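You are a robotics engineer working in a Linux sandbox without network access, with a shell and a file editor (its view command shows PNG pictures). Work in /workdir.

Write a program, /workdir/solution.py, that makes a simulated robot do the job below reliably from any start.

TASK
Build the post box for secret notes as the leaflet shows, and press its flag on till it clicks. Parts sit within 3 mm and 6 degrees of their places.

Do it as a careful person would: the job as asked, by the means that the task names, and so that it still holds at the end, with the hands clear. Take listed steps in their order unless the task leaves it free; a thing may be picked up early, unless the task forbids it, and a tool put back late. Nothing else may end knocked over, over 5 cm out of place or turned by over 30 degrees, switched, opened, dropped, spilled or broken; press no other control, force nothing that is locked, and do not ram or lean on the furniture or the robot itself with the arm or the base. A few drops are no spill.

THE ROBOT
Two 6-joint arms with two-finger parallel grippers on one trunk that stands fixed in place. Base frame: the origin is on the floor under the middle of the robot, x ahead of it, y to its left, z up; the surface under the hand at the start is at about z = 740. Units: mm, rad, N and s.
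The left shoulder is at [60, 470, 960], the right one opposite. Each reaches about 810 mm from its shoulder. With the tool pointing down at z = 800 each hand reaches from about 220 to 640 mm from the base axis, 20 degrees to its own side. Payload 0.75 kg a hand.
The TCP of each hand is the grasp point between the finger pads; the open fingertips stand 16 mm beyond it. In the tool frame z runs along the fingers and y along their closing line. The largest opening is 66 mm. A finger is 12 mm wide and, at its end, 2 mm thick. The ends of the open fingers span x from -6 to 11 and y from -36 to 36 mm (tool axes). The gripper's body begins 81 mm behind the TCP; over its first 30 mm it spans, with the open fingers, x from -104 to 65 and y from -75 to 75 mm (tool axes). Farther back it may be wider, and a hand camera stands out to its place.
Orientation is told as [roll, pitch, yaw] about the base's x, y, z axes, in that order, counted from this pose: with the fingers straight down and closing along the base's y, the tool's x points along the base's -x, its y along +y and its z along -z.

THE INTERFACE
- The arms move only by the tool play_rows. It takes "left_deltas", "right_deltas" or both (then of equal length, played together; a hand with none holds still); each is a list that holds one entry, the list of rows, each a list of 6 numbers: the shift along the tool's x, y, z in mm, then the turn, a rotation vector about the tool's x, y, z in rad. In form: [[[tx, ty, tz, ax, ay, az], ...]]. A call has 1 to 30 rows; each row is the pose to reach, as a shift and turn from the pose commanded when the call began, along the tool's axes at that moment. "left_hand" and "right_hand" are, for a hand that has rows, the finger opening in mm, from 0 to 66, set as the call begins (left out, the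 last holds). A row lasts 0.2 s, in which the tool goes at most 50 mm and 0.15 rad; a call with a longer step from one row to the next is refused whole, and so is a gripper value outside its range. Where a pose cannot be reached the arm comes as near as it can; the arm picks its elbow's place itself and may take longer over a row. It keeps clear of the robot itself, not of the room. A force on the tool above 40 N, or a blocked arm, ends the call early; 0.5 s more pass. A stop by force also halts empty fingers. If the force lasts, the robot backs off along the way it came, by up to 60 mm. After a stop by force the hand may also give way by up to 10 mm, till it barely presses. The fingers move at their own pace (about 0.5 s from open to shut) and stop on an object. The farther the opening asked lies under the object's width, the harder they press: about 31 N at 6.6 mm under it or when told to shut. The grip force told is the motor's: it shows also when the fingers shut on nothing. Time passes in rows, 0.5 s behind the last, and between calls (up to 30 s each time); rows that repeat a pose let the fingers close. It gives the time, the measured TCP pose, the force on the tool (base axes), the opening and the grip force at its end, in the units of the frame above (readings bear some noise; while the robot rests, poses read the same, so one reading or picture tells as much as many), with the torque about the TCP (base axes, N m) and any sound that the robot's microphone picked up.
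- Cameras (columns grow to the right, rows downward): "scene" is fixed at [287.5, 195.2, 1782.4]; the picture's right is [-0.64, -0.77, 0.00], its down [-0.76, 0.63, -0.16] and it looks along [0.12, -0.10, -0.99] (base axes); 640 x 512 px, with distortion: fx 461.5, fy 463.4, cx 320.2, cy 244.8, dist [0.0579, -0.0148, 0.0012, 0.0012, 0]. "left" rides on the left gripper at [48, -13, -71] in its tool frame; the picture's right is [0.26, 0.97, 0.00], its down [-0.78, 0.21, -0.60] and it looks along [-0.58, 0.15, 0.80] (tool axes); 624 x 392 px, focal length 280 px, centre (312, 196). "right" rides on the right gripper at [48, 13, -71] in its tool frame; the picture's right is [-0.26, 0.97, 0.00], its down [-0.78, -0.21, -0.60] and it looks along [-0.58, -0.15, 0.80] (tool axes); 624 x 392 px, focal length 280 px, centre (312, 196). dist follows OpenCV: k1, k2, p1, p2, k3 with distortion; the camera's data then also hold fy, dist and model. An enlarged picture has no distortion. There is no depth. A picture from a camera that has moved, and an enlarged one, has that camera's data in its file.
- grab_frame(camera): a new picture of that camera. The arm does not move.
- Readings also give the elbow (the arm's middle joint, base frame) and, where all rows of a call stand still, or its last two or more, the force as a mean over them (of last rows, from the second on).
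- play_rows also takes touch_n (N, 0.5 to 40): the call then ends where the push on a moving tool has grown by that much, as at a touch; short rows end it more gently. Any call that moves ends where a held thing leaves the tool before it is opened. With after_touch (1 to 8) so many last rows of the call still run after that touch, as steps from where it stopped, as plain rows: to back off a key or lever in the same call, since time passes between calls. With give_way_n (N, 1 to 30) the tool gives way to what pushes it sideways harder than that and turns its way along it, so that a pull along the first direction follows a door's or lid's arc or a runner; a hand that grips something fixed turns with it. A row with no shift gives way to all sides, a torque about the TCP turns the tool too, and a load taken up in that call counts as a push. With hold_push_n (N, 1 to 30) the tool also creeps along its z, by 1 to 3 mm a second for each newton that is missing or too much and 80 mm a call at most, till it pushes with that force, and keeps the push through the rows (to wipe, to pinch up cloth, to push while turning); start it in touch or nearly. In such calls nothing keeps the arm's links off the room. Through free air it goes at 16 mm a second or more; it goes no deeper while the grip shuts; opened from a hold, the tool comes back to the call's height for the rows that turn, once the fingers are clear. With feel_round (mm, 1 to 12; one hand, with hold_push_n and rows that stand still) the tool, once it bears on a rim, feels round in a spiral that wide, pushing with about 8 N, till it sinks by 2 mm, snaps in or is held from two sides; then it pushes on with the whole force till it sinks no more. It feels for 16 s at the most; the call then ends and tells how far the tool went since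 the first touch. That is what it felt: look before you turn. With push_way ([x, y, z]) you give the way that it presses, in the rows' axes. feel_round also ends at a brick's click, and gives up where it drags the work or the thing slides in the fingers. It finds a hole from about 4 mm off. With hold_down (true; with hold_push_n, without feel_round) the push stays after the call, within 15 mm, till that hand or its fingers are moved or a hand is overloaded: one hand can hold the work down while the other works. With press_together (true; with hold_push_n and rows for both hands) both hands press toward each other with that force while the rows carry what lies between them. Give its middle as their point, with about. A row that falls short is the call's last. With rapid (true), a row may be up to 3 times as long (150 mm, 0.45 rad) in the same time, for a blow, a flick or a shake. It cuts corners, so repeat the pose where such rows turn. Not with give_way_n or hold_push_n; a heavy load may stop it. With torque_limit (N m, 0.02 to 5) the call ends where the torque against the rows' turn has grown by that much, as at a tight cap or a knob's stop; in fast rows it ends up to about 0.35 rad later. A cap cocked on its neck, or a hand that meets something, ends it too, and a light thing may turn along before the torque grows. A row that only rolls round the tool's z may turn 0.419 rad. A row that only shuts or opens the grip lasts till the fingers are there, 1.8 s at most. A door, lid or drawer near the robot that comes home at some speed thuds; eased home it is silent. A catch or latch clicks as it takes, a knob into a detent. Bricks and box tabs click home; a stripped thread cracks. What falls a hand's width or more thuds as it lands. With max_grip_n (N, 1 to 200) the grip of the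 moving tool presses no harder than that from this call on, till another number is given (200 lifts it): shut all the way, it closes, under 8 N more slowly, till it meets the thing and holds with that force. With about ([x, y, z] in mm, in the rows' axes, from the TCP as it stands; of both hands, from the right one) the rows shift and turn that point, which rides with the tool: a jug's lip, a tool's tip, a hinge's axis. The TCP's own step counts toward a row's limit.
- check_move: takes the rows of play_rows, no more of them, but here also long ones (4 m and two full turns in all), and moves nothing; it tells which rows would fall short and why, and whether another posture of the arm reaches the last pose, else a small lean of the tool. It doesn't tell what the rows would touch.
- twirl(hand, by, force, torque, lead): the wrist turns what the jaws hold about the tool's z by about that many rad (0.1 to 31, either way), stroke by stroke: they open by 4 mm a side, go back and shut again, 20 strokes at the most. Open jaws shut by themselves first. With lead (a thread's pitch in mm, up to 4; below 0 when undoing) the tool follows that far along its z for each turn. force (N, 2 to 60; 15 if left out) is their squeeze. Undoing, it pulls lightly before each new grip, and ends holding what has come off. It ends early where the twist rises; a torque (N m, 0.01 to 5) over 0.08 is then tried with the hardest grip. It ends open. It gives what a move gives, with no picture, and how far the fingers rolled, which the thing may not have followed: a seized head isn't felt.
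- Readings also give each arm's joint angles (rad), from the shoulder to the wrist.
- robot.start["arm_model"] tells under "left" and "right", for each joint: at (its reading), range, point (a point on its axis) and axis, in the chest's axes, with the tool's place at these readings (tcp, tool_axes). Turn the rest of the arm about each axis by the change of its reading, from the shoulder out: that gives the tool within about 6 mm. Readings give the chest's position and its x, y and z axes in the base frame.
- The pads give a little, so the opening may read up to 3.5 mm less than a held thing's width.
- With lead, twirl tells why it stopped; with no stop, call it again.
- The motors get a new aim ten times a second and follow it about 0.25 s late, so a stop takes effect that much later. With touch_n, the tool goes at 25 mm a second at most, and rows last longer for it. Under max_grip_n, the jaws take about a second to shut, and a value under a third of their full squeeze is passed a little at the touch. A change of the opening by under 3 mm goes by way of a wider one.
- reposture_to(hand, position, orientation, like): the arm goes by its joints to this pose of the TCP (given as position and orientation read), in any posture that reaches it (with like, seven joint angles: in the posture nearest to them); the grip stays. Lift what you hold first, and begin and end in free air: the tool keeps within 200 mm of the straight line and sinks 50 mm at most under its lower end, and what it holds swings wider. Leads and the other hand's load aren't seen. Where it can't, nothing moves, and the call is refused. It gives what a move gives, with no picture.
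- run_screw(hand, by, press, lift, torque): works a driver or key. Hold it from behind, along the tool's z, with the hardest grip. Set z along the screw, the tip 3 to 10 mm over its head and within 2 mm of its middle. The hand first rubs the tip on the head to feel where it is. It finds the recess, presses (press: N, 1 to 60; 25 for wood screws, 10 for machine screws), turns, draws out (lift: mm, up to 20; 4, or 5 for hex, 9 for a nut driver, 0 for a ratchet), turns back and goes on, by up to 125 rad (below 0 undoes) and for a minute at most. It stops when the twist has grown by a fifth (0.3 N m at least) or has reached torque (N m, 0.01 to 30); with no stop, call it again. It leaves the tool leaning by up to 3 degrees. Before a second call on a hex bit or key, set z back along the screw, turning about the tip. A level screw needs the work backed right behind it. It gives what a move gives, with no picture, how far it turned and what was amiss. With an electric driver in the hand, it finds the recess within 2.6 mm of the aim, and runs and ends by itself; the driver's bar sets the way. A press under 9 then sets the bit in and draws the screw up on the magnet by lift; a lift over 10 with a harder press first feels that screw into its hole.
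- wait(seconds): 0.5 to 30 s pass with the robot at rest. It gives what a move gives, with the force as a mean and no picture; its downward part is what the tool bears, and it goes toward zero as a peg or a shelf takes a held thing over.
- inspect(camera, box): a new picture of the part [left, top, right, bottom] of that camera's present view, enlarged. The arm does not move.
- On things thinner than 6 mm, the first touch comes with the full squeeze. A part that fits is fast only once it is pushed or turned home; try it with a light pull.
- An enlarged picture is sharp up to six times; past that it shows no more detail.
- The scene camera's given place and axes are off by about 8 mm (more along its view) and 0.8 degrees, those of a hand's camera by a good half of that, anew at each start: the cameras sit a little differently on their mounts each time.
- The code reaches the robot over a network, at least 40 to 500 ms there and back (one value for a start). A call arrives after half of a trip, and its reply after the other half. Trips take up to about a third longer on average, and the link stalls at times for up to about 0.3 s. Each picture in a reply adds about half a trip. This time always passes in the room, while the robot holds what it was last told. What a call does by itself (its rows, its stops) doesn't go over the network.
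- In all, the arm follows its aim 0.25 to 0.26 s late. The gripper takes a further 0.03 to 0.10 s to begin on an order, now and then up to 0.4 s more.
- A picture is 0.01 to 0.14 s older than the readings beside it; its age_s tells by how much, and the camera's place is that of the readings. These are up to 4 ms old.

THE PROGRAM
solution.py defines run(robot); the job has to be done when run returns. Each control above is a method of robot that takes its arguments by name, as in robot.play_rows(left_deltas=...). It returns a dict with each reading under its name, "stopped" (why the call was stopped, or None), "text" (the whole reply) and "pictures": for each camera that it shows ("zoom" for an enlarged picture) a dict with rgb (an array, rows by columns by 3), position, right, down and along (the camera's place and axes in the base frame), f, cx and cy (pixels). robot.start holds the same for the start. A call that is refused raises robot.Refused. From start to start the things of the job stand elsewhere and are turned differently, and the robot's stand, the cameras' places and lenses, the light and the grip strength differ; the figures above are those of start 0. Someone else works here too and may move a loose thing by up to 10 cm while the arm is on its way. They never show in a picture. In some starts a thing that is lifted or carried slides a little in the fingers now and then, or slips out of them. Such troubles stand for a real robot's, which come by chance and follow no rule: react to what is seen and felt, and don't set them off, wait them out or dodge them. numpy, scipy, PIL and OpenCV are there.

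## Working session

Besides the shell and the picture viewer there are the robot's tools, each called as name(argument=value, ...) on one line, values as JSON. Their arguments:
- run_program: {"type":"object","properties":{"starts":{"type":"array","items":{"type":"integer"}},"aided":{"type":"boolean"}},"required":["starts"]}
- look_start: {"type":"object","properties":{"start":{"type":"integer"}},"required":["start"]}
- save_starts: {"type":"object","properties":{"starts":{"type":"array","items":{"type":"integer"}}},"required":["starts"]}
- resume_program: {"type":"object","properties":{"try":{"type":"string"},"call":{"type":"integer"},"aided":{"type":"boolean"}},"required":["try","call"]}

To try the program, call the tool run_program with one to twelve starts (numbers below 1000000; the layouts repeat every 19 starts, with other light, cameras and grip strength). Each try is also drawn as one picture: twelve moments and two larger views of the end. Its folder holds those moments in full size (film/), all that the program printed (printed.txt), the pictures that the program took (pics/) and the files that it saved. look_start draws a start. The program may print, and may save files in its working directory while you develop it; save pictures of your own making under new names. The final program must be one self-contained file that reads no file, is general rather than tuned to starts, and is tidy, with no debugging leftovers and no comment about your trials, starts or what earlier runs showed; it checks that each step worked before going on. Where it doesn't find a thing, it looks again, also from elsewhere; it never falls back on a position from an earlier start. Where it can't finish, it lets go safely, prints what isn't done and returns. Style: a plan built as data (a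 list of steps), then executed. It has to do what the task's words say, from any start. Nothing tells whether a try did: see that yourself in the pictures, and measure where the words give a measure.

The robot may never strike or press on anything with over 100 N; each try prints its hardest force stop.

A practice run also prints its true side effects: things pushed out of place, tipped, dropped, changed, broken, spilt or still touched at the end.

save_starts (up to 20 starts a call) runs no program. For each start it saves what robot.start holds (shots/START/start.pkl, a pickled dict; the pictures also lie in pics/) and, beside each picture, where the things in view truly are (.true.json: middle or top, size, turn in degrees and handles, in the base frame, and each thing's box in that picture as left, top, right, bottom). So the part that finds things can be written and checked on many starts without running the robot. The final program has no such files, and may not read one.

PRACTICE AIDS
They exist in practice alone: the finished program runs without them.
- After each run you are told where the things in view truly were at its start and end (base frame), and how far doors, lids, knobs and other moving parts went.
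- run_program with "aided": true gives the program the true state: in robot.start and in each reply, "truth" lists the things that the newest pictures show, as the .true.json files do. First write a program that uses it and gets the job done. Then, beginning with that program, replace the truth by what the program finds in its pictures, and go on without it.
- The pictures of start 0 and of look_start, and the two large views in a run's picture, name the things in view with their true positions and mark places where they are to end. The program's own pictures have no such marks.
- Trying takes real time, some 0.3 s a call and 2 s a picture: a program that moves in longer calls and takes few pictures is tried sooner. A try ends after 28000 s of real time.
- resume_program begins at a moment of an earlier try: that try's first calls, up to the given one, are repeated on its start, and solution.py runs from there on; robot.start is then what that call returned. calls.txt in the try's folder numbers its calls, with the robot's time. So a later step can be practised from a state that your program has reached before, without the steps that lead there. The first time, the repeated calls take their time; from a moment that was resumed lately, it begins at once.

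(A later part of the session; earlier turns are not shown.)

```bash
cd /workdir/dev/src; cat 30_vision.py
```

```text
# ---------------------------------------------------------------- seeing

def chroma(rgb):
    logs = np.log(rgb + 8.0)
    return logs[..., 0] - logs[..., 1], logs[..., 2] - logs[..., 1]


def colour_cast(rgb):
    """How a camera tints its pictures, judged by the green table."""
    a, b = chroma(rgb.astype(np.float32))
    table = (a < -0.07) & (b < -0.05) & (a + b < -0.2) & (rgb[..., 1] > 60)
    if table.mean() < 0.03:
        return np.array([0.01, -0.06])
    return np.array([np.median(a[table]) + 0.22, np.median(b[table]) + 0.15])


class View:
    """A picture without distortion, and the camera that took it."""

    def __init__(self, picture, camera, cast):
        self.camera, self.f = camera, picture["f"]
        self.centre = np.array([picture["cx"], picture["cy"]]) - 0.5
        self.rgb = picture["rgb"].astype(np.float32)
        self.size = np.array(self.rgb.shape[1::-1])
        smooth = cv2.GaussianBlur(self.rgb, (0, 0), 0.8)
        a, b = chroma(smooth)
        a, b, light = a - cast[0], b - cast[1], smooth.max(2)
        hue, strength = np.degrees(np.arctan2(-b, a)), np.hypot(a, b)
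        robot = (light < 24) | ((light < 62) & (strength < 0.27))
        glare = smooth[..., :2].min(2) > 243
        wood = ((hue > 28) & (hue < 108) & (strength > 0.14) & ~robot) | glare
        red = (np.abs(hue) < 28) & (strength > 0.3) & ~robot
        blue = (hue > -165) & (hue < -60) & (strength > 0.15) & ~robot
        yellow = (hue > 66) & (hue < 112) & (strength > 0.42) & ~robot
        green = ((hue > 112) | (hue < -165)) & (strength > 0.12) & ~robot
        white = (strength < 0.2) & (light > 62)
        self.yellowness = np.clip((-b - np.abs(a - 0.2) / 2 - 0.25) / 0.4, 0, 1)
        self.masks = np.array([wood, red, blue, yellow, white, green, ~(red | blue | green), red | blue | yellow])
        thick = cv2.morphologyEx(robot.astype(np.uint8), cv2.MORPH_OPEN, np.ones((5, 5), np.uint8))
        self.robot = cv2.dilate(thick, np.ones((7, 7), np.uint8)) > 0
        self.covered = np.array([self.robot & (colour != DULL) for colour in range(len(self.masks))])
        self.edge_maps = {}

    def project(self, points):
        local = apply(inv(self.camera.frame), points)
        return local[..., :2] / np.maximum(local[..., 2:], 1.0) * self.f + self.centre

    def ray(self, pixels):
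        flat = (np.asarray(pixels, float) - self.centre) / self.f
        return unit(np.concatenate([flat, np.ones_like(flat[..., :1])], -1)) @ self.camera.frame[:3, :3].T

    def at_height(self, pixels, z):
        ray = self.ray(pixels)
        return self.camera.position + ray * (z - self.camera.position[2]) / np.minimum(ray[..., 2:], -1e-3)

    def scale(self, point):
        """Pixels to the millimetre at a point."""
        return self.f / max(apply(inv(self.camera.frame), point)[2], 1.0)

    def inside(self, pixels, margin=3):
        return ((pixels > margin) & (pixels < self.size - 1 - margin)).all(-1)

    def index(self, pixels):
        whole = np.clip(np.round(pixels), 0, self.size - 1).astype(int)
        return whole[..., 1], whole[..., 0]

    def sample(self, pixels):
        pixels = pixels.astype(np.float32)
        return cv2.remap(self.rgb, pixels[..., 0], pixels[..., 1], cv2.INTER_LINEAR, borderMode=cv2.BORDER_REPLICATE)

    def edge_map(self, colour, step):
        """For eight directions, how much each spot of the picture shrunk by step
        looks like an edge beside this colour."""
        if (colour, step) not in self.edge_maps:
            def shrink(image):
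                return cv2.resize(image.astype(np.float32), None, fx=1 / step, fy=1 / step,
                                  interpolation=cv2.INTER_AREA)
            logs = cv2.GaussianBlur(np.log(shrink(self.rgb) + 25), (0, 0), 1.1)
            gx, gy = cv2.Sobel(logs, -1, 1, 0) / 8, cv2.Sobel(logs, -1, 0, 1) / 8
            near = cv2.dilate(shrink(self.masks[colour]), np.ones((3, 3), np.uint8))
            unknown = shrink(self.covered[colour]) > 0.5
            maps = []
            for angle in np.arange(8) * np.pi / 8:
                c, s = np.cos(angle), np.sin(angle)
                across, along = norm(gx * c + gy * s, axis=2), norm(gy * c - gx * s, axis=2)
                maps.append(np.where(unknown, 0.3, near * (0.15 + 0.85 * np.clip((across - along) / 0.07, 0, 1))))
            self.edge_maps[colour, step] = np.array(maps, np.float32)
        return self.edge_maps[colour, step]


class Contour:
    """The edge points of a body that should show in a view."""

    def __init__(self, view, body, others=(), frame=None):
        frame = body.frame if frame is None else frame
        shape, eye = body.shape, view.camera.position
        points, shows, silhouette, away = shape.outline(apply(inv(frame), eye))
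        world = apply(frame, points)
        for other in others:
            if other is not body and shows.any():
                shows[shows] = ~other.hides(world[shows], eye, 0.3)
        pixels = view.project(world)
        along = view.project(apply(frame, points + 0.1 * shape.tangents)) - pixels
        shows &= norm(along, axis=1) > 0.02 * view.scale(world.mean(0))
        normals = unit(along[:, ::-1] * (1, -1))
        normals *= np.where(((view.project(apply(frame, points + 0.1 * away)) - pixels) * normals).sum(1) < 0,
                            -1, 1)[:, None]
        self.points, self.pixels, self.normals = points[shows], pixels[shows], normals[shows]
        self.silhouette, self.colours, self.edges = silhouette[shows], shape.colours[shows], shape.edge_of[shows]
        hands = [other.hides(world[shows], eye, 5) for other in others if other.kind == "hand"]
        self.doubtful = np.any(hands, 0) if hands else np.ones(shows.sum(), bool)  # the robot may be in front
        self.directions = np.round(np.arctan2(self.normals[:, 1], self.normals[:, 0]) * 8 / np.pi).astype(int) % 8


class Match:
    """Where the picture's edges lie beside a body's contour, within reach pixels."""

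    def __init__(self, view, body, others, reach, shift=(0, 0)):
        self.view, self.body = view, body
        contour = Contour(view, body, others)
        contour.pixels = contour.pixels + shift
        dark = view.covered[(contour.colours, *view.index(contour.pixels))]
        free = view.inside(contour.pixels) & ~(dark & contour.doubtful)
        pixels, normals = contour.pixels[free], contour.normals[free]
        offsets, found = self.search(pixels, normals, contour.colours[free], contour.silhouette[free],
                                     contour.doubtful[free], reach)
        self.expected, self.all = int((found | ~dark[free]).sum()), len(dark)
        self.points, self.normals = contour.points[free][found], normals[found]
        self.targets = (pixels + offsets[:, None] * normals)[found]
        self.offsets, self.edges = offsets[found], contour.edges[free][found]
        self.scale = view.scale(body.middle)

    def search(self, pixels, normals, colours, silhouette, doubtful, reach):
        view, rows = self.view, np.arange(len(pixels))
        if not len(pixels):
            return np.zeros(0), np.zeros(0, bool)
        steps = np.arange(-np.ceil(reach) - 4, np.ceil(reach) + 4.1, 0.5)
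        line = pixels[:, None] + steps[None, :, None] * normals[:, None]
        along = (normals[:, ::-1] * (1, -1))[:, None]
        profile = sum(view.sample(line + k * along) for k in (-1.5, -0.5, 0.5, 1.5)) / 4
        slope = 2 * norm(gaussian_filter1d(profile, 1.6, axis=1, order=1), axis=2)
        contrast = slope / (gaussian_filter1d(profile.mean(2), 2.5, axis=1) + 25)
        spots = colours[:, None], *view.index(line)
        own = view.masks[spots]
        inner = np.roll(own, 3, 1) | np.roll(own, 5, 1)
        outer = np.roll(own, -3, 1) | np.roll(own, -5, 1)
        peak = (slope >= np.roll(slope, 1, 1)) & (slope > np.roll(slope, -1, 1)) & (np.abs(steps) <= reach)
        peak &= (inner | (outer & ~silhouette[:, None])) & (contrast > 0.022)
        peak &= ~(view.covered[spots] & doubtful[:, None])
        merit = peak * np.minimum(contrast, 0.25) ** 0.7 * np.exp(-(steps / reach) ** 2)
        best = np.clip(merit.argmax(1), 1, len(steps) - 2)
        a, b, c = slope[rows, best - 1], slope[rows, best], slope[rows, best + 1]
        fraction = np.clip(0.5 * (a - c) / np.minimum(a - 2 * b + c, -1e-9), -0.5, 0.5)
        return steps[best] + 0.5 * fraction, merit[rows, best] > 0

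    @property
    def agreeing(self):
        return int((np.abs(self.offsets) < 0.7 + 0.15 * self.scale).sum())


class Prior:
    """What is known of a body's pose beforehand: in the base frame, or on an anchor body.
    The spreads of shift and turn hold at a pivot, a frame on the body, and along its axes."""

    def __init__(self, body, shift, twist, anchor=None, frame=None, pivot=np.eye(4)):
        self.body, self.anchor, self.pivot = body, anchor, pivot
        self.frame = body.frame if frame is None else frame
        self.spread = np.r_[np.ones(3) * shift, np.ones(3) * twist]


class Fit:
    """Moves the bodies and cameras that have priors till the bodies' edges lie on the pictures' edges.
    Groups of bodies are first sought, each as a whole, up to search mm from their places."""

    def __init__(self, views, bodies, priors, others=(), reaches=(6, 4, 3, 2, 2), groups=(), search=0.0):
        self.free = list(dict.fromkeys(prior.body for prior in priors))
        others = list(dict.fromkeys([*bodies, *others]))
        if search:
            self.matches = []
            for view, group in itertools.product(views, groups):
                contours = [Contour(view, body, others) for body in group]
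                shift, merit = slide(view, contours, search * view.scale(group[0].middle))
                if merit > 0.08:
                    self.matches += [Match(view, body, others, 6, shift) for body in group]
            for softness in (500, 60, 20):
                self.step(priors, softness)
        for reach in reaches:
            self.matches = [Match(view, body, others, reach) for view in views for body in bodies]
            for _ in range(2):
                self.step(priors, reach)
        self.matches = [Match(view, body, others, 3) for view in views for body in bodies]

    def columns(self, body):
        start = 6 * self.free.index(body)
        return slice(start, start + 6)

    def uncertainty(self, body):
        return np.sqrt(self.covariance.diagonal()[self.columns(body)])

    def step(self, priors, reach):
        size = 6 * len(self.free)
        blocks, errors = [], []
        for match in self.matches:
            view, body = match.view, match.body
            world = apply(body.frame, match.points)
            local = apply(inv(view.camera.frame), world)
            error = ((view.project(world) - match.targets) * match.normals).sum(1)
            slope = np.c_[match.normals, -(match.normals * local[:, :2]).sum(1) / local[:, 2]]
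            slope = (slope * view.f / local[:, 2:]) @ view.camera.frame[:3, :3].T
            block = np.zeros((len(error), size))
            for mover, sign in ((body, 1), (view.camera, -1)):
                if mover in self.free:
                    block[:, self.columns(mover)] = sign * np.c_[slope, np.cross(world - mover.position, slope)]
            noise = 0.5 + 0.15 * match.scale
            weight = 1 / noise / np.sqrt(1 + (error / max(0.3 * reach, 0.4 * noise)) ** 2) ** 1.5
            blocks.append(block * weight[:, None])
            errors.append(error * weight)
        for prior in priors:
            wanted = (prior.anchor.frame @ prior.frame if prior.anchor else prior.frame) @ prior.pivot
            weight = np.kron(np.eye(2), wanted[:3, :3].T) / prior.spread[:, None]
            block = np.zeros((6, size))
            for mover, sign in ((prior.body, 1), (prior.anchor, -1)):
                if mover in self.free:
                    carry = np.eye(6)
                    carry[:3, 3:] = -skew(wanted[:3, 3] - mover.position)
                    block[:, self.columns(mover)] = sign * weight @ carry
            blocks.append(block)
            errors.append(weight @ difference(prior.body.frame @ prior.pivot, wanted))
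        system = np.vstack(blocks)
        self.covariance = inv(system.T @ system)
        change = -self.covariance @ system.T @ np.concatenate(errors)
        for body in self.free:
            body.frame = nudged(body.frame, change[self.columns(body)])

    def support(self, bodies=None, view=None):
        """The share of the expected edge points that the pictures bear out."""
        chosen = [m for m in self.matches if (bodies is None or m.body in bodies) and view in (None, m.view)]
        return sum(m.agreeing for m in chosen) / (sum(m.expected for m in chosen) + 8)

    @property
    def evidence(self):
        """Like the support, but edges in the dark or beyond the picture are only partly excused."""
        expected, everything = sum(m.expected for m in self.matches), sum(m.all for m in self.matches)
        return sum(m.agreeing for m in self.matches) / (max(expected, 0.8 * everything) + 8)


def slide(view, contours, reach):
    """The shift in pixels, up to reach, that lays contours best on the picture's edges, and its merit."""
    step = int(np.clip(round(reach / 22), 1, 4))
    span = int(reach / step) + 1
    total, count = np.zeros((2 * span + 1, 2 * span + 1), np.float32), 0
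    for contour in contours:
        spots = np.round((contour.pixels + 0.5) / step - 0.5).astype(int)
        for (x, y), direction, colour in zip(spots, contour.directions, contour.colours):
            layer = view.edge_map(colour, step)[direction]
            left, top = max(x - span, 0), max(y - span, 0)
            right, bottom = min(x + span + 1, layer.shape[1]), min(y + span + 1, layer.shape[0])
            if left < right and top < bottom:
                total[top - y + span:bottom - y + span, left - x + span:right - x + span] += \
                    layer[top:bottom, left:right] - 0.3
                count += 1
    offsets = np.arange(-span, span + 1)
    total = total / max(count, 20) - 0.04 * (offsets[:, None] ** 2 + offsets ** 2) / span ** 2
    y, x = np.unravel_index(total.argmax(), total.shape)
    return np.array([offsets[x], offsets[y]]) * step, float(total[y, x])


def edge_merits(view, body, others, frames):
    """How well a body's contour would lie on a picture's edges at each of many frames near its own."""
    contour, step = Contour(view, body, others), int(np.clip(round(0.7 * view.scale(body.middle)), 1, 4))
    pixels = view.project(contour.points @ frames[:, :3, :3].transpose(0, 2, 1) + frames[:, None, :3, 3])
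    total, inside = np.zeros(len(frames)), view.inside(pixels)
    rows, columns = view.index((pixels + 0.5) / step - 0.5)
    for i, (colour, direction) in enumerate(zip(contour.colours, contour.directions)):
        layer = view.edge_map(colour, step)[direction]
        total += inside[:, i] * (layer[np.minimum(rows[:, i], layer.shape[0] - 1),
                                       np.minimum(columns[:, i], layer.shape[1] - 1)] - 0.3)
    return total / max(len(contour.points), 20)


def aim_camera(view, bodies, others, reach, rolls=(0.0,), ranges=(0.0,)):
    """Turns the view's camera so that the bodies fall on their pictures, up to reach mm away."""
    camera, first = view.camera, view.camera.frame
    middle = np.mean([body.middle for body in bodies], 0)
    sight, best = middle - camera.position, None
    for roll, farther in itertools.product(rolls, ranges):
        camera.frame = nudged(first, np.r_[-sight * farther, unit(sight) * roll])
        shift, merit = slide(view, [Contour(view, body, others) for body in bodies], reach * view.scale(middle))
        if best is None or merit > best[0]:
            seen = view.ray(view.project(middle) + shift)
            best = merit, nudged(camera.frame, np.r_[0, 0, 0, np.cross(seen, unit(middle - camera.position))])
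    camera.frame = best[1]


def picture_frame(picture):
    axes = np.array([picture["right"], picture["down"], picture["along"]]).T
    return pose(picture["position"], Rotation.from_matrix(axes).as_matrix())


class Eye:
    """A camera. Its mount is its frame on what carries it."""

    def __init__(self, robot, name):
        self.robot, self.name, self.given = robot, name, robot.start["pictures"][name]
        self.mount, self.cast = picture_frame(self.given), colour_cast(self.given["rgb"])

    @property
    def camera(self):
        return self.mount

    def picture(self, points, margin):
        """A view of the points, enlarged till a margin in mm is left round them."""
        local = apply(inv(self.camera), points)
        depth, f = np.maximum(local[:, 2:], 20.0), self.given["f"]
        flat, size = local[:, :2] / depth, np.array(self.given["rgb"].shape[1::-1])
        bulge = 1 + self.given.get("dist", [0])[0] * np.minimum((flat ** 2).sum(1, keepdims=True), 1)
        pixels, border = flat * bulge * f + (self.given["cx"], self.given["cy"]), margin * f / depth
        low, high = np.clip((pixels - border).min(0), 0, size), np.clip((pixels + border).max(0), 0, size)
        span = size * np.clip(((high - low) / size).max(), 1 / 6, 0.99)
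        corner = np.clip((low + high - span) / 2, 0, size - span)
        reply = self.robot.inspect(camera=self.name, box=[int(round(v)) for v in (*corner, *(corner + span))])
        return View(reply["pictures"]["zoom"], Body("camera", self.camera), self.cast)
```

```bash
cd /workdir/dev/src; cat 40_arm.py 50_plan.py
```

```text
# ---------------------------------------------------------------- the arms

UPPER_ARM, ELBOW_BEND, FOREARM, HAND = 305.85, 0.196, 300.0, 199.75
REACH = 596.0  # how far the wrist may go from the shoulder
OPEN = 66


class Arm(Eye):
    """One arm. Its frames are true ones: the readings corrected by the calibration."""

    def __init__(self, robot, name):
        super().__init__(robot, name)
        start, model = robot.start, robot.start["arm_model"][name]
        self.side = 1 if name == "left" else -1
        self.signs = np.array([-self.side, 1, 1, -self.side, 1, -self.side])
        self.shoulder = np.add(model["point"][1], start["chest position"])
        self.limits = np.delete(np.array(model["range"]), 2, 0) + (0.08, -0.08)
        self.offsets = np.zeros(6)
        self.read(start)
        self.mount = self.given_mount = inv(self.tool) @ self.mount
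        self.sag = np.array([0, 22, 11, 0, 0, 0]) / 1000  # how far each joint rests from its command
        self.play_of = np.array([5, 14, 9, 2.5, 2, 4]) / 1000  # and how far friction holds it back
        self.partner, self.command, self.clicked = None, None, False
        self.opening, self.load, self.grip, self.grasp = OPEN, None, None, None
        self.seen_mount = self.mount  # the camera's mount as the last close look showed it

    # kinematics

    def forward(self, q):
        upper, fore = q[1] + ELBOW_BEND, q[1] + q[2]
        out = UPPER_ARM * math.sin(upper) + FOREARM * math.sin(fore)
        wrist = self.shoulder + (out * math.cos(q[0]), out * math.sin(q[0]),
                                 UPPER_ARM * math.cos(upper) + FOREARM * math.cos(fore))
        rotation = spin(q[0]) @ pitch(fore) @ spin(q[3]) @ pitch(q[4]) @ spin(q[5])
        return pose(wrist + HAND * rotation[:, 2], rotation)

    def wrist(self, frame):
        """Where the wrist is from the shoulder."""
        return frame[:3, 3] - HAND * frame[:3, 2] - self.shoulder

    def inverse(self, frame):
        x, y, z = self.wrist(frame)
        out, far = math.hypot(x, y), min(math.sqrt(x * x + y * y + z * z), UPPER_ARM + FOREARM - 0.5)
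        upper = math.atan2(out, z) - math.acos((UPPER_ARM ** 2 + far ** 2 - FOREARM ** 2) / (2 * UPPER_ARM * far))
        fore = math.atan2(out - UPPER_ARM * math.sin(upper), z - UPPER_ARM * math.cos(upper))
        waist = math.atan2(y, x)
        r = (spin(waist) @ pitch(fore)).T @ frame[:3, :3]
        return np.array([waist, upper - ELBOW_BEND, fore - upper + ELBOW_BEND, math.atan2(r[1, 2], r[0, 2]),
                         math.acos(min(r[2, 2], 1)), math.atan2(r[2, 1], -r[2, 0])])

    def reaches(self, frame, margin=0.0):
        if not 230 < norm(self.wrist(frame)) < REACH - margin:
            return False
        q = self.inverse(frame) - self.offsets
        spare = np.minimum(q - self.limits[:, 0], self.limits[:, 1] - q)
        return spare.min() > margin / 100 and q[4] > 0.3 and abs(q[3]) < 1.7

    def read(self, reply):
        """Takes in a reply; the joint readings are refined by the finer position reading."""
        q = np.delete(reply[self.name + "_joint angles"], 2) * self.signs
        place = self.forward(q)[:3, 3]
        slopes = np.array([self.forward(q + step)[:3, 3] - place for step in np.eye(6) * 1e-4]).T * 1e4
        gain = slopes.T @ inv(slopes @ slopes.T + np.eye(3) * 200 ** 2 / 4)
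        self.q = q + gain @ (reply[self.name + "_position"] - place)
        self.width = reply[self.name + "_gripper_width"]
        self.force = np.array(reply[self.name + "_contact_force"])

    @property
    def tool(self):
        return self.forward(self.q + self.offsets)

    @property
    def camera(self):
        return self.tool @ self.mount

    # motion

    def took(self, reply):
        """Takes in a reply, for both arms."""
        self.clicked |= bool(re.search("heard.*(snap|click)", reply["text"]))
        lost = None
        for arm in (self, self.partner):
            arm.read(reply)
            if reply["stopped"] or "out of reach" in reply["text"]:
                arm.command = None
            if arm.load:
                arm.load.frame = arm.tool @ arm.grip
                if arm.width < 0.35 * arm.grasp.width:
                    lost, arm.load.seen, arm.load = arm.load, False, None
        if lost:
            raise Trouble(f"the {lost.kind} slipped out of the fingers")

    def anchor(self):
        """Makes the commanded pose known, if it isn't, hardly moving the arm."""
        if self.command is not None:
            return
        self.aim, self.ways, self.trim = self.q, np.zeros(6), np.zeros(6)
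        command = self.forward(self.q - self.sag)
        self.took(self.robot.reposture_to(
            hand=self.name, position=command[:3, 3].tolist(), like=np.insert(self.q * self.signs, 2, 0).tolist(),
            orientation=Rotation.from_matrix(command[:3, :3] @ DOWNWARD).as_euler("xyz").tolist()))
        self.command = command

    def commands(self, frames):
        """The poses to command so that the joints, which trail behind by their friction, run through the frames."""
        result, last = [], self.command
        for frame in frames:
            goal = self.inverse(frame) - self.offsets
            self.ways = np.clip(self.ways + (goal - self.aim) / 0.004, -1, 1)
            self.aim = goal
            command = self.forward(goal - self.sag + self.ways * self.play_of + self.trim)
            result += line(last, command, 44)
            last = command
        return result

    def play(self, commands, opening=None):
        """Plays commanded poses."""
        options = {}
        if opening is not None:
            self.opening = options[self.name + "_hand"] = opening
        while commands:
            self.anchor()
            commands = line(self.command, commands[0], 44) + commands[1:]
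            rows, commands = [inv(self.command) @ command for command in commands[:30]], commands[30:]
            options[self.name + "_deltas"] = [[[*map(float, row[:3, 3]), *map(float, rotvec(row[:3, :3]))]
                                               for row in rows]]
            reply = self.robot.play_rows(**options)
            self.command = self.command @ rows[-1]
            self.took(reply)
            if reply["stopped"]:
                raise Trouble(reply["stopped"])

    def follow(self, frames, free=True, opening=None):
        """Runs through true frames. In free air it learns how far the joints trail."""
        self.anchor()
        if free:
            self.aim, self.ways, self.trim = self.q, np.zeros(6), np.zeros(6)
        before = self.q
        self.play(self.commands(frames), opening)
        if free:
            error = np.clip(self.q - self.aim, -0.015, 0.015)
            self.sag = self.sag + error * np.where(np.abs(self.q - before) > 0.1, 0.5, 0.25)
            self.play_of = np.clip(self.play_of - 0.15 * error * self.ways, 0, 0.025)

    def move(self, frame, step=25.0, opening=None):
        self.follow(line(self.tool, frame, step), opening=opening)

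    def settle(self, frame, tolerance, tip=(0, 0, 0), tries=2):
        """Corrects till a point on the tool is within tolerance (mm along x, y, z) of where the frame puts it."""
        for _ in range(tries):
            if (np.abs(apply(self.tool, tip) - apply(frame, tip)) < tolerance).all():
                break
            self.follow([frame])

    def plumb(self, rise, step):
        """Goes on straight up or down from the last aim, keeping the trim."""
        aim = self.forward(self.aim + self.offsets)
        self.follow(line(aim, shifted(aim, UP * rise), step), free=False)

    def sink(self, frame, tip, step=0.35):
        """Goes down to the frame slowly, and so evenly. The wrist, whose joints stick least, is trimmed
        so that a point on the tool comes over, and turns like, its place in that frame."""
        tip, q = pose(tip), self.q + self.offsets
        slopes = np.array([difference(self.forward(q + step) @ tip, self.tool @ tip) for step in np.eye(6)[3:] * 1e-4])
        error = difference(frame @ tip, self.tool @ tip)
        change = np.linalg.solve(slopes.T[[0, 1, 5]] * 1e4, error[[0, 1, 5]])
        self.trim[3:] = np.clip(self.trim[3:] + change * (0.7, 0.5, 0.7), -0.035, 0.035)
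        self.plumb(min(error[2], -0.7), step)

    def fingers(self, opening):
        self.anchor()
        self.play([self.command] * 4, opening)

    # seeing

    def viewpoint(self, target, distance, azimuth, elevation, above=0.26):
        """The tool frame at which the camera sees the target over the fingertips, looking toward azimuth."""
        axes = spin(azimuth) @ pitch(elevation + above) @ np.array([[0, 0, 1.0], [-1, 0, 0], [0, -1, 0]])
        eye = target - distance * (spin(azimuth) @ pitch(elevation))[:, 0]
        return pose(eye, axes) @ inv(self.mount)

    def body(self, frame=None):
        return Body("hand", self.tool if frame is None else frame, hand_shape(round(self.width)))

    # travel

    def lowest(self, frame):
        points = apply(frame, hand_shape(self.opening).points)
        if self.load:
            points = np.vstack([points, apply(frame @ self.grip, self.load.shape.corners)])
        return points[:, 2].min()

    def raised(self, frame, floor):
        """The frame lifted till hand and load clear the floor, and drawn in till the arm reaches it."""
        frame = shifted(frame, UP * max(floor - self.lowest(frame), 0))
        wrist = self.wrist(frame)
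        out, most = norm(wrist[:2]), math.sqrt(max((REACH - 4) ** 2 - wrist[2] ** 2, 1))
        return shifted(frame, wrist * (1, 1, 0) * (np.clip(out, min(220, most), most) / out - 1))

    def route(self, goal, floor):
        """Up over the floor, across, and down to the goal; slowly with a load."""
        start, end, pace = self.raised(self.tool, floor), self.raised(goal, floor), 0.3 if self.load else 1.0
        q_start, q_end = self.inverse(start), self.inverse(end)
        count = int(max(norm(end[:3, 3] - start[:3, 3]) / 35, np.abs(q_end - q_start)[3:].max() / 0.11) / pace) + 1
        across = []
        for share in np.arange(1, count + 1) / count:
            frame = self.forward(q_start + share * (q_end - q_start))
            wrist = self.wrist(start) + share * (self.wrist(end) - self.wrist(start))
            across.append(self.raised(shifted(frame, wrist - self.wrist(frame)), floor))
        return line(self.tool, start, 25 * pace) + across + line(end, goal, 20 * pace)


class Sighting:
    """Where a hand's camera stood in one picture of a thing that rests on the table."""

    def __init__(self, arm, body, fit, view):
        self.arm, self.body, self.q = arm, body, arm.q.copy()
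        self.assumed, self.camera = body.frame, view.camera.frame
        columns = fit.columns(view.camera)
        slack = np.diag([0.6, 0.6, 0.6, 0.003, 0.003, 0.003]) ** 2
        self.weight = np.linalg.cholesky(inv(4 * fit.covariance[columns, columns] + slack)).T


def calibrate(arms, sightings):
    """Finds the joints' offsets, the cameras' mounts and the sighted things' places. Gives each sighting's misfit."""
    bodies = list(dict.fromkeys(sighting.body for sighting in sightings))
    first = [place_of(body.frame) for body in bodies]
    arm_spread = np.r_[0.02, 0.02, 0.02, 0.05, 0.05, 0.05, 6.0, 6.0, 6.0, 0.006, 0.006, 0.006]
    spread = np.concatenate([arm_spread] * len(arms) + [(15.0, 15.0, 0.1)] * len(bodies))

    def misfits(scaled):
        values = scaled * spread
        for arm, own in zip(arms, values[:12 * len(arms)].reshape(-1, 12)):
            arm.offsets, arm.mount = own[:6], nudged(arm.given_mount, own[6:])
        for body, place, change in zip(bodies, first, values[12 * len(arms):].reshape(-1, 3)):
            body.frame = upright(*(place + change))
        return np.array([s.weight @ difference(
            s.assumed @ inv(s.body.frame) @ s.arm.forward(s.q + s.arm.offsets) @ s.arm.mount, s.camera)
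            for s in sightings])

    solution = least_squares(lambda scaled: np.r_[misfits(scaled).ravel(), scaled], np.zeros(len(spread)),
                             loss="soft_l1", f_scale=2.0, max_nfev=25)
    return norm(misfits(solution.x), axis=1)


def clearance(frame, opening, bodies):
    """How near a hand at this frame comes to the table and the bodies."""
    hand, back = hand_shape(opening), inv(frame)
    corners = apply(frame, hand.points)
    gaps = [corners[:, 2].min() - TABLE]
    for body in bodies:
        if hand.distance(apply(back, body.middle[None]))[0] < body.shape.radius + 30:
            gaps.append(hand.distance(apply(back @ body.frame, body.shape.sparse)).min())
            gaps.append(body.shape.distance(apply(inv(body.frame), corners)).min())
    return min(gaps)

# ---------------------------------------------------------------- where parts go and how they are held

WALLS = ("yellow wall", "blue wall", "red wall")
FOUR_WAYS = [pose(rotation=spin(k * QUARTER)) for k in range(4)]
POST_TOP = SOCKET_FLOOR + POST_HEIGHT
ROOF_SEAT = pose((0, 0, POST_TOP - PLUG_HEIGHT))
WALL_SEAT = pose((-SOCKET_PLACE, 0, BASE_TOP))

# The seats on the base, whose front is its -x side. Each is a list of the poses that are equally good.
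SEATS = {
    "post": [[way @ pose((-SOCKET_PLACE, -SOCKET_PLACE, SOCKET_FLOOR))] for way in FOUR_WAYS],
    "yellow wall": [[FOUR_WAYS[2] @ WALL_SEAT @ way for way in FOUR_WAYS[::2]]],
    "blue wall": [[side @ WALL_SEAT @ way for way in FOUR_WAYS[::2]] for side in FOUR_WAYS[1::2]],
    "red wall": [[WALL_SEAT]],
    "roof": [[ROOF_SEAT @ way for way in FOUR_WAYS]],
    "flag": [[ROOF_SEAT @ pose((0, 0, KNOB_TOP + 1), spin(-QUARTER))]]}
# How far a part sinks from where it first enters its seat.
DEPTH = {"post": BASE_TOP - SOCKET_FLOOR, "roof": PLUG_HEIGHT, "flag": PEG_TOP - KNOB_TOP - 1,
         **dict.fromkeys(WALLS, POST_TOP - BASE_TOP)}
FOOT = {"post": (10, 10), "roof": (39, 39), "flag": (3, 3), **dict.fromkeys(WALLS, (2, 33))}  # half of what enters
HOVER = 22.0  # the slow descent begins this far above the entry
HANDY, OUT_OF_REACH = 1.5, 6.0  # costs: up to the first all is easy, from the second on it can't be done
STANDOFF = 70.0  # the hand looks at a part from this far before it grips


class Grasp:
    """A way to hold a part: the tool's frame on it, the opening before and while it holds, and a cost.
    The pads pinch the place with a spot that lies bite mm beyond the TCP."""

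    def __init__(self, place, bite, azimuth, tilt, opening, width, cost=0.0):
        self.pinch = pose(place, spin(azimuth) @ pitch(-tilt) @ DOWNWARD)
        self.frame = self.pinch @ pose((0, 0, -bite))
        self.opening, self.width = opening, width
        self.cost = cost + (2.2 * (tilt - 0.1)) ** 2 * (1 if tilt > 0 else 2)

    def at(self, frame):
        """This grasp with the tool's frame on the part as it was measured."""
        result = copy.copy(self)
        result.frame = frame
        return result

    def through(self, seat):
        """This grasp of a seated part as a grasp of the base."""
        result = copy.copy(self)
        result.pinch, result.frame, result.cost = seat @ self.pinch, seat @ self.frame, self.cost + 0.3
        return result


def grasps_of(kind):
    tilts = np.arange(-3, 6) * 0.17
    if kind == "post":
        return [Grasp((0, 0, height), 0, k * QUARTER, tilt, 36, 20, 0.2 * (height > 70))
                for height in (62, 76) for k in range(4) for tilt in tilts]
    if kind in WALLS:
        base = upright(0, 0, 0)
        posts = [Body("post", base @ seat) for seat, in SEATS["post"]]
        grasps = [Grasp((0, along, WALL_HEIGHT - down), 2, side * QUARTER, tilt, 18, 4, abs(along) / 25 + (14 - down) / 8)
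                  for along in (0, -7, 7, -14, 14) for down in (14, 9) for side in (-1, 1) for tilt in tilts]
        return [grasp for grasp in grasps if clearance(base @ WALL_SEAT @ grasp.frame, grasp.opening, posts) > 4.5]
    if kind == "roof":
        return [Grasp((0, 0, KNOB_TOP - 7), 7, k * np.pi / 8, tilt, 40, 22) for k in range(16) for tilt in tilts[2:]]
    if kind == "flag":
        return [Grasp((0, 0, 13.5), 10, k * np.pi / 8, tilt, 34, 18) for k in range(16) for tilt in tilts[2:]]
    rim = (62 + SOCKET_PLACE + SOCKET_HALF) / 2
    return [Grasp(spin(k * QUARTER) @ (rim, along + 1.5 * side, BASE_TOP - 4), 12, (k + side) * QUARTER, tilt, 20, 10)
            for k in range(4) for along in (-SOCKET_PLACE, SOCKET_PLACE) for side in (-1, 1) for tilt in tilts[2:6]]


GRASPS = {kind: grasps_of(kind) for kind in [*SEATS, "base"]}
# How a part may lie on the table, and the grasps with which it is stood up again.
LYING = {"post": [pose((-45, 0, 10), pitch(QUARTER)) @ way for way in FOUR_WAYS],
         "flag": [pose((-25, 0, 9), pitch(QUARTER) @ spin(roll)) for roll in (-0.35, np.pi + 0.35)], "roof": []}
RIGHTING = {"post": [Grasp((0, 0, height), 14, k * QUARTER, side * tilt, opening, 20, abs(height - 62) / 40 + 9 - opening / 4)
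                     for height in (14, 45, 62, 76) for k in range(4) for side in (-1, 1) for opening in (36, 27)
                     for tilt in (0.9, 1.05, 1.2, 1.35, QUARTER)],
            "flag": [Grasp((0, 0, 11), 14, k * np.pi / 8, tilt, 34, 18)
                     for k in range(16) for tilt in (0.8, 0.87, QUARTER)]}
END_FOR_END = pose((0, 0, POST_HEIGHT), np.array([[0, 1, 0], [1, 0, 0], [0, 0, -1.0]]))  # leaves a post as it is
WORKSITE = np.array([330.0, 0.0])  # where both arms work best


def drawn_back(frame, distance):
    return frame @ pose((0, 0, -distance))


def strain(distance):
    """The cost of working with the wrist this far from the shoulder, where the arm grows unsteady."""
    return np.where(distance < REACH - 4, (np.maximum(distance - 520, 0) / 60) ** 2, np.inf)


def room(frame, grasp, bodies):
    """Whether the hand has room to come to this frame, or to leave it, along its fingers."""
    return all(clearance(drawn_back(frame, back), grasp.opening, bodies) > 2.5 for back in (0, 25))


def can_take(arm, frame, grasp, others):
    """Whether the arm can grip a part that lies at this frame."""
    tool = frame @ grasp.frame
    return tool[2, 2] < -0.5 and abs(tool[2, 1]) < 0.6 and arm.reaches(tool, 2) and arm.reaches(drawn_back(tool, STANDOFF)) \
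        and room(tool, grasp, others)


def takings(arms, part, others):
    """The arms and grasps with which a part can be picked up where it is."""
    grasps = RIGHTING.get(part.kind, []) if tilt_of(part.frame) > 0.6 else GRASPS[part.kind]
    return [(arm, grasp) for arm in arms for grasp in grasps if can_take(arm, part.frame, grasp, others)
            and hand_shape(grasp.width + 1).distance(apply(inv(grasp.frame), part.shape.sparse)).min() > 0]


def seating_cost(arm, grasp, kind, target, others):
    """The cost of bringing a part, held this way, down into the target pose; infinite if it can't be done."""
    tool = target @ grasp.frame
    high = shifted(tool, UP * (DEPTH[kind] + HOVER / 2))
    if not (arm.reaches(tool, 4) and arm.reaches(high, 4) and room(tool, grasp, others)):
        return np.inf
    return grasp.cost + float(strain(norm(arm.wrist(high))))


def reach_costs(places, ways):
    """The least cost of a task on the base, with that at each of the places (x, y, yaw).
    The ways to do it are given as (arm, cost, tool frame on the base)."""
    cosine, sine, best = np.cos(places[:, 2]), np.sin(places[:, 2]), np.full(len(places), 50.0)
    wrists = {(arm, *np.round((frame[:3, 3] - HAND * frame[:3, 2]) / 6) * 6): cost
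              for arm, cost, frame in sorted(ways, key=lambda way: -way[1])}
    for (arm, x, y, z), cost in wrists.items():
        distance = np.sqrt((places[:, 0] + cosine * x - sine * y - arm.shoulder[0]) ** 2
                           + (places[:, 1] + sine * x + cosine * y - arm.shoulder[1]) ** 2
                           + (TABLE + z - arm.shoulder[2]) ** 2)
        best = np.minimum(best, cost + np.minimum(strain(distance), OUT_OF_REACH + np.abs(distance - REACH) / 15))
    return best


def footprint(body):
    """Points round a thing's outline on the table."""
    return np.unique(np.round(apply(body.frame, body.shape.sparse)[:, :2] / 4), axis=0) * 4


def gaps(places, half, points):
    """How near the points come to a square of this half width at each of the places (x, y, yaw)."""
    x, y = points[:, 0] - places[..., :1], points[:, 1] - places[..., 1:2]
    cosine, sine = np.cos(places[..., 2:]), np.sin(places[..., 2:])
    along, across = np.abs(cosine * x + sine * y) - half, np.abs(cosine * y - sine * x) - half
    outside = np.hypot(np.maximum(along, 0), np.maximum(across, 0))
    return (outside + np.minimum(np.maximum(along, across), 0)).min(-1, initial=1000.0)
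```

```bash
cd /workdir/dev/src; cat 60_table.py
```

```text
# ---------------------------------------------------------------- the table

def note(*words):
    pass


def seat_priors(parts):
    """The play that parts have in their holders."""
    play = {"post": ((0.25, 0.25, 0.15), (0.008, 0.008, 0.012)), "rack": ((0.4, 0.8, 0.2), (0.003, 0.02, 0.005))}
    return [Prior(part, *play.get(part.kind, play.get(part.holder.kind, ((0.8, 0.8, 0.4), 0.01))),
                  part.holder, part.seat) for part in parts]


class Table:
    """What is known of the things on the table, and what the arms can do with them."""

    def __init__(self, arms):
        self.arms = arms
        self.things, self.fixtures, self.base = [], [PLATFORM], None
        self.clutter = np.zeros((0, 2))  # spots that aren't bare table, besides the things
        self.edge = 0.0  # where the table begins
        self.setbacks, self.dice = 0, np.random.default_rng(0)

    def whim(self):
        """A little to add to a cost, so that a new try after a setback goes another way."""
        return self.dice.uniform(0, 0.5 * self.setbacks)

    @property
    def free_arms(self):
        return [arm for arm in self.arms if not arm.load]

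    @property
    def standing(self):
        """The things that rest on the table itself."""
        return [thing for thing in self.things if not thing.holder and all(arm.load is not thing for arm in self.arms)]

    def group(self, body):
        """The base or rack that a body belongs to, or the body itself, followed by all that sits in it."""
        root = body.holder or body
        return [root] + [thing for thing in self.things if thing.holder is root]

    @property
    def box(self):
        return self.group(self.base)

    def loose(self, kind):
        return [thing for thing in self.things if thing.kind == kind and not thing.home]

    def besides(self, *bodies):
        return [body for body in self.things + self.fixtures if body not in bodies]

    def put(self, body, frame):
        """Notes that a body, with all that sits in it, is now at this frame."""
        body.frame = frame
        for member in self.group(body)[1:]:
            member.frame = frame @ member.seat

    def near_clutter(self, frame, opening):
        """Whether a hand at this frame comes low over something on the table whose height isn't known."""
        corners, spots = apply(frame, hand_shape(opening).points), self.clutter[self.clutter[:, 0] > self.edge + 12]
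        return bool((norm(corners[corners[:, 2] < TABLE + 60, None, :2] - spots, axis=2) < 22).any())

    def open_seats(self, kind):
        filled = [thing.seat[:3, 3] for thing in self.things if thing.home]
        return [seat for seat in SEATS[kind] if all(norm(seat[0][:3, 3] - place) > 5 for place in filled)]

    def ways(self, kind):
        """The arms, parts and grasps with which a loose part of this kind is held, or else can be picked up."""
        held = [(arm, arm.load, arm.grasp.at(inv(arm.grip))) for arm in self.arms if arm.load]
        askew = [part for part in self.loose(kind) if part.holder is self.base]
        return [way for way in held if way[1].kind == kind] or [
            (arm, part, grasp) for part in askew or self.loose(kind)
            for arm, grasp in takings(self.free_arms, part, self.besides(part))]

    def choose(self, kind, ways):
        """The cost, arm, part, grasp and seat for the next part of this kind.
        The hardest of the handy seats comes first, and the parts that hem the base in."""
        choices = []
        for seat in self.open_seats(kind):
            options = [(seating_cost(arm, grasp, kind, self.base.frame @ frame, self.besides(part)),
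                        arm, part, grasp, frame) for arm, part, grasp in ways for frame in seat]
            options.sort(key=lambda o: o[0] + norm(o[2].position - self.base.position) / 500 + self.whim())
            choices += options[:1]
        return min(choices, key=lambda choice: choice[0] if choice[0] > HANDY else -choice[0], default=(np.inf,))

    def building_costs(self, places, kind):
        """How awkward it is to finish the box with the base at each of the places; the next kind counts double."""
        total = np.zeros(len(places))
        for later in filter(self.loose, SEATS):
            if later == "flag":
                ways = list(itertools.product(self.arms, GRASPS[later]))
            else:
                ways = [(arm, grasp) for arm in self.arms for grasp in GRASPS[later]
                        if any(arm.reaches(part.frame @ grasp.frame, 8) for part in self.loose(later))]
                ways = [(arm, arm.grasp.at(inv(arm.grip))) for arm in self.arms
                        if arm.load and arm.load.kind == later != "post"] or ways
            lift = pose(UP * (DEPTH[later] + HOVER / 2))
            for seat in SEATS[later] if later == "post" else self.open_seats(later):
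                total += (0.5 if kind == "post" != later else 1.0) * reach_costs(
                    places, [(arm, grasp.cost, lift @ frame @ grasp.frame) for arm, grasp in ways for frame in seat])
        return total

    def choose_front(self, places, kind):
        """Makes the best side the base's front, as long as no wall is in. Gives the least building costs."""
        fronts = 1 if any(part.kind in WALLS for part in self.box) else 4
        turned = np.vstack([places + (0, 0, k * QUARTER) for k in range(fronts)])
        costs = self.building_costs(turned, kind).reshape(fronts, -1)
        way = FOUR_WAYS[costs[:, norm(places - place_of(self.base.frame), axis=1).argmin()].argmin()]
        self.base.frame = self.base.frame @ way
        for part in self.box[1:]:
            part.seat = inv(way) @ part.seat
        return costs.min(0)

    def handles(self):
        """The arms, parts and grasps by which the base might be slid: by a socket's rim or by a part in it."""
        grasps = [(self.base, grasp) for grasp in GRASPS["base"]]
        grasps += [(part, grasp.through(part.seat)) for part in self.box[1:] for grasp in GRASPS[part.kind]
                   if grasp.cost < 1 and part.home]
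        return [(arm, part, grasp) for arm in self.free_arms for part, grasp in grasps]

    def slide_path(self, kind, handy, stuck):
        """If the building gets much easier with the base elsewhere: the frames on the way there,
        and the parts that have to be cleared off it. Stuck parts are gone round."""
        here, steps = place_of(self.base.frame), np.array([12.5, 12.5, 0.2])
        low, high = (np.array([(305, -230, 0), (max(here[0] + 30, 560), 230, 0)]) - here) / steps
        cells = grid(*(np.arange(min(math.ceil(low[i]), 0), max(high[i], 0) + 0.1) for i in (0, 1)), np.arange(-4, 5))
        places, start = here + cells * steps, norm(cells, axis=1).argmin()
        costs, away = self.choose_front(places, kind), norm(cells * steps * (1, 1, 80), axis=1)
        grips = reach_costs(places, [(arm, grasp.cost, grasp.frame) for arm, _, grasp in self.handles()])
        tolls, crossed = np.where(grips < OUT_OF_REACH, (1 + grips / 4) / 400, np.inf), {}
        for thing in [None] + [thing for thing in self.standing if thing is not self.base]:
            gap = gaps(places, 62, self.clutter if thing is None else footprint(thing))
            if thing is None or thing.kind == "rack":
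                blocked = gap < np.minimum(gap[start] - 2 + 0.05 * away, 5)
                tolls += np.where(blocked, np.inf, np.maximum(18 - gap, 0) ** 2 / 12000)
            else:
                crossed[thing] = gap < np.minimum(gap[start] - 2 + 0.25 * away, 18)
                tolls += np.where(crossed[thing], np.inf if handy or thing in stuck else 1 / 120, 0)
        a, b = KDTree(cells).query_pairs(1.8, output_type="ndarray").T
        lengths = norm((places[a] - places[b]) * (1, 1, 80), axis=1) * np.minimum(tolls[a] + tolls[b], 100) / 2
        efforts, parents = dijkstra(coo_matrix((lengths, (a, b)), (len(cells),) * 2), False, start, True)
        totals = costs + efforts + 30 * tolls
        nodes = [totals.argmin()]
        if not totals[nodes[0]] < costs[start] - (2.0 if handy else 0.6) or \
                (handy and costs[nodes[0]] > costs.min() + 2.5):
            return [], []
        while nodes[0] != start:
            nodes.insert(0, parents[nodes[0]])
        path = gaussian_filter1d(np.pad(cells[nodes], ((3, 3), (0, 0)), "edge"), 1.3, axis=0, mode="nearest")
        return ([upright(*place) for place in place_of(self.base.frame) + path * steps],
                [thing for thing in crossed if crossed[thing][nodes].any()])

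    def best_handle(self, path):
        """The arm and grasp that take the base farthest along a path, and that part of the path."""
        others, options = self.besides(*self.box), []
        for arm, part, grasp in self.handles():
            if can_take(arm, self.base.frame, grasp, self.besides(part)):
                frames = list(itertools.takewhile(lambda frame: arm.reaches(frame @ grasp.frame, 2) and clearance(
                    frame @ grasp.frame, grasp.width, others) > 3, path))
                while frames and not can_take(arm, frames[-1], grasp, others):
                    frames.pop()
                if len(frames) > 5:
                    cost = grasp.cost + max(strain(norm(arm.wrist(frame @ grasp.frame))) for frame in frames)
                    options.append((cost + 4 * (1 - len(frames) / len(path)) + (len(frames) < len(path)),
                                    arm, grasp, frames))
        return min(options, key=lambda option: option[0] + self.whim())[1:] if options else None

    def in_the_way(self, part):
        """Whether a small part stands where the box is to be built, too near it to be picked up later."""
        site = WORKSITE if self.loose("post") else self.base.position[:2]
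        return norm(part.position[:2] - site) < 165

    def spare_place(self, arm, part, grasp, path=(), rest=np.eye(4)):
        """A free spot, off the base's path, where the arm can stand, or else rest, a part that it holds this way."""
        places = grid(np.arange(270, 600, 20), np.arange(-340, 350, 20), (0,))
        outlines = [footprint(thing) for thing in self.standing if thing is not part] + [self.clutter]
        outlines += [footprint(Body("base", frame))[::3] for frame in path[::2]]
        free = gaps(places, 0, np.vstack(outlines)) - norm(apply(rest, part.shape.corners[0])[:2])
        far = np.array([norm(places[:, :2] - each.shoulder[:2], axis=1) for each in self.arms])
        crowding = sum(np.maximum(200 - norm(places[:, :2] - site, axis=1), 0)
                       for site in (WORKSITE, self.base.position[:2], *(frame[:2, 3] for frame in path[-1:])))
        costs = np.abs(far.min(0) - 440) / 100 - np.minimum(free, 70) / 25 + crowding / 20 \
            + norm(places[:, :2] - part.position[:2], axis=1) / 400
        for frame in path:
            free = np.minimum(free, norm(places[:, :2] - frame[:2, 3], axis=1) - 62)
        lift = max(2.6 - clearance(upright(0, 0, 0) @ rest @ grasp.frame, grasp.opening, []), 0)
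        if lift > (6 if arm.load else 0):
            return None

        def awkwardness(frame):
            pointing_away = frame[:2, 2] @ (frame[:2, 3] - arm.shoulder[:2])
            return abs(norm(arm.wrist(frame @ grasp.frame)) - 400) + pointing_away

        for i in sorted(np.flatnonzero(free > 22), key=lambda i: costs[i])[:200]:
            frames = [upright(*places[i, :2], yaw) @ rest for yaw in np.arange(12) * np.pi / 6]
            for frame in sorted(frames, key=awkwardness):
                tool = shifted(frame @ grasp.frame, UP * lift)
                if all(arm.reaches(back, 8) and not self.near_clutter(back, grasp.opening)
                       and clearance(back, grasp.opening, self.besides(part)) > 2.5
                       for back in (tool, drawn_back(tool, 55), shifted(tool, UP * 60))):
                    return frame
        return None

    def resting_place(self, arm, part, grasp, path=()):
        """Where a part that is held this way can be put down: upright if that can be done, else on its side."""
        rests = [np.eye(4)] + [rest for rest in LYING.get(part.kind, []) if (rest @ grasp.frame)[2, 2] < -0.6]
        frames = (self.spare_place(arm, part, grasp, path, rest) for rest in rests)
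        return next((frame for frame in frames if frame is not None), None)

    def easiest(self, part):
        """The best few arms and grasps with which a part can be picked up."""
        def cost(arm, grasp):
            tool = part.frame @ grasp.frame
            return grasp.cost + strain(norm(arm.wrist(tool))) + 6 * self.near_clutter(tool, grasp.opening) + self.whim()

        return sorted(takings(self.free_arms, part, self.besides(part)), key=lambda way: cost(*way))[:20]

    def clearing(self, parts, path=()):
        """The arm, part and grasp with which one of the parts can be moved to a free spot."""
        ways = ((arm, part, grasp) for part in parts for arm, grasp in self.easiest(part))
        return next((way for way in ways if self.spare_place(*way, path) is not None), None)

    def righting(self, part):
        """The arm, part and grasp with which a fallen part can be stood up, or at least laid on a free spot."""
        for _ in range(2):
            for place, (arm, grasp) in itertools.product((self.spare_place, self.resting_place), self.easiest(part)):
                if place(arm, part, grasp) is not None:
                    return arm, part, grasp
            if part.kind == "post":
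                part.frame = part.frame @ END_FOR_END
        return None
```

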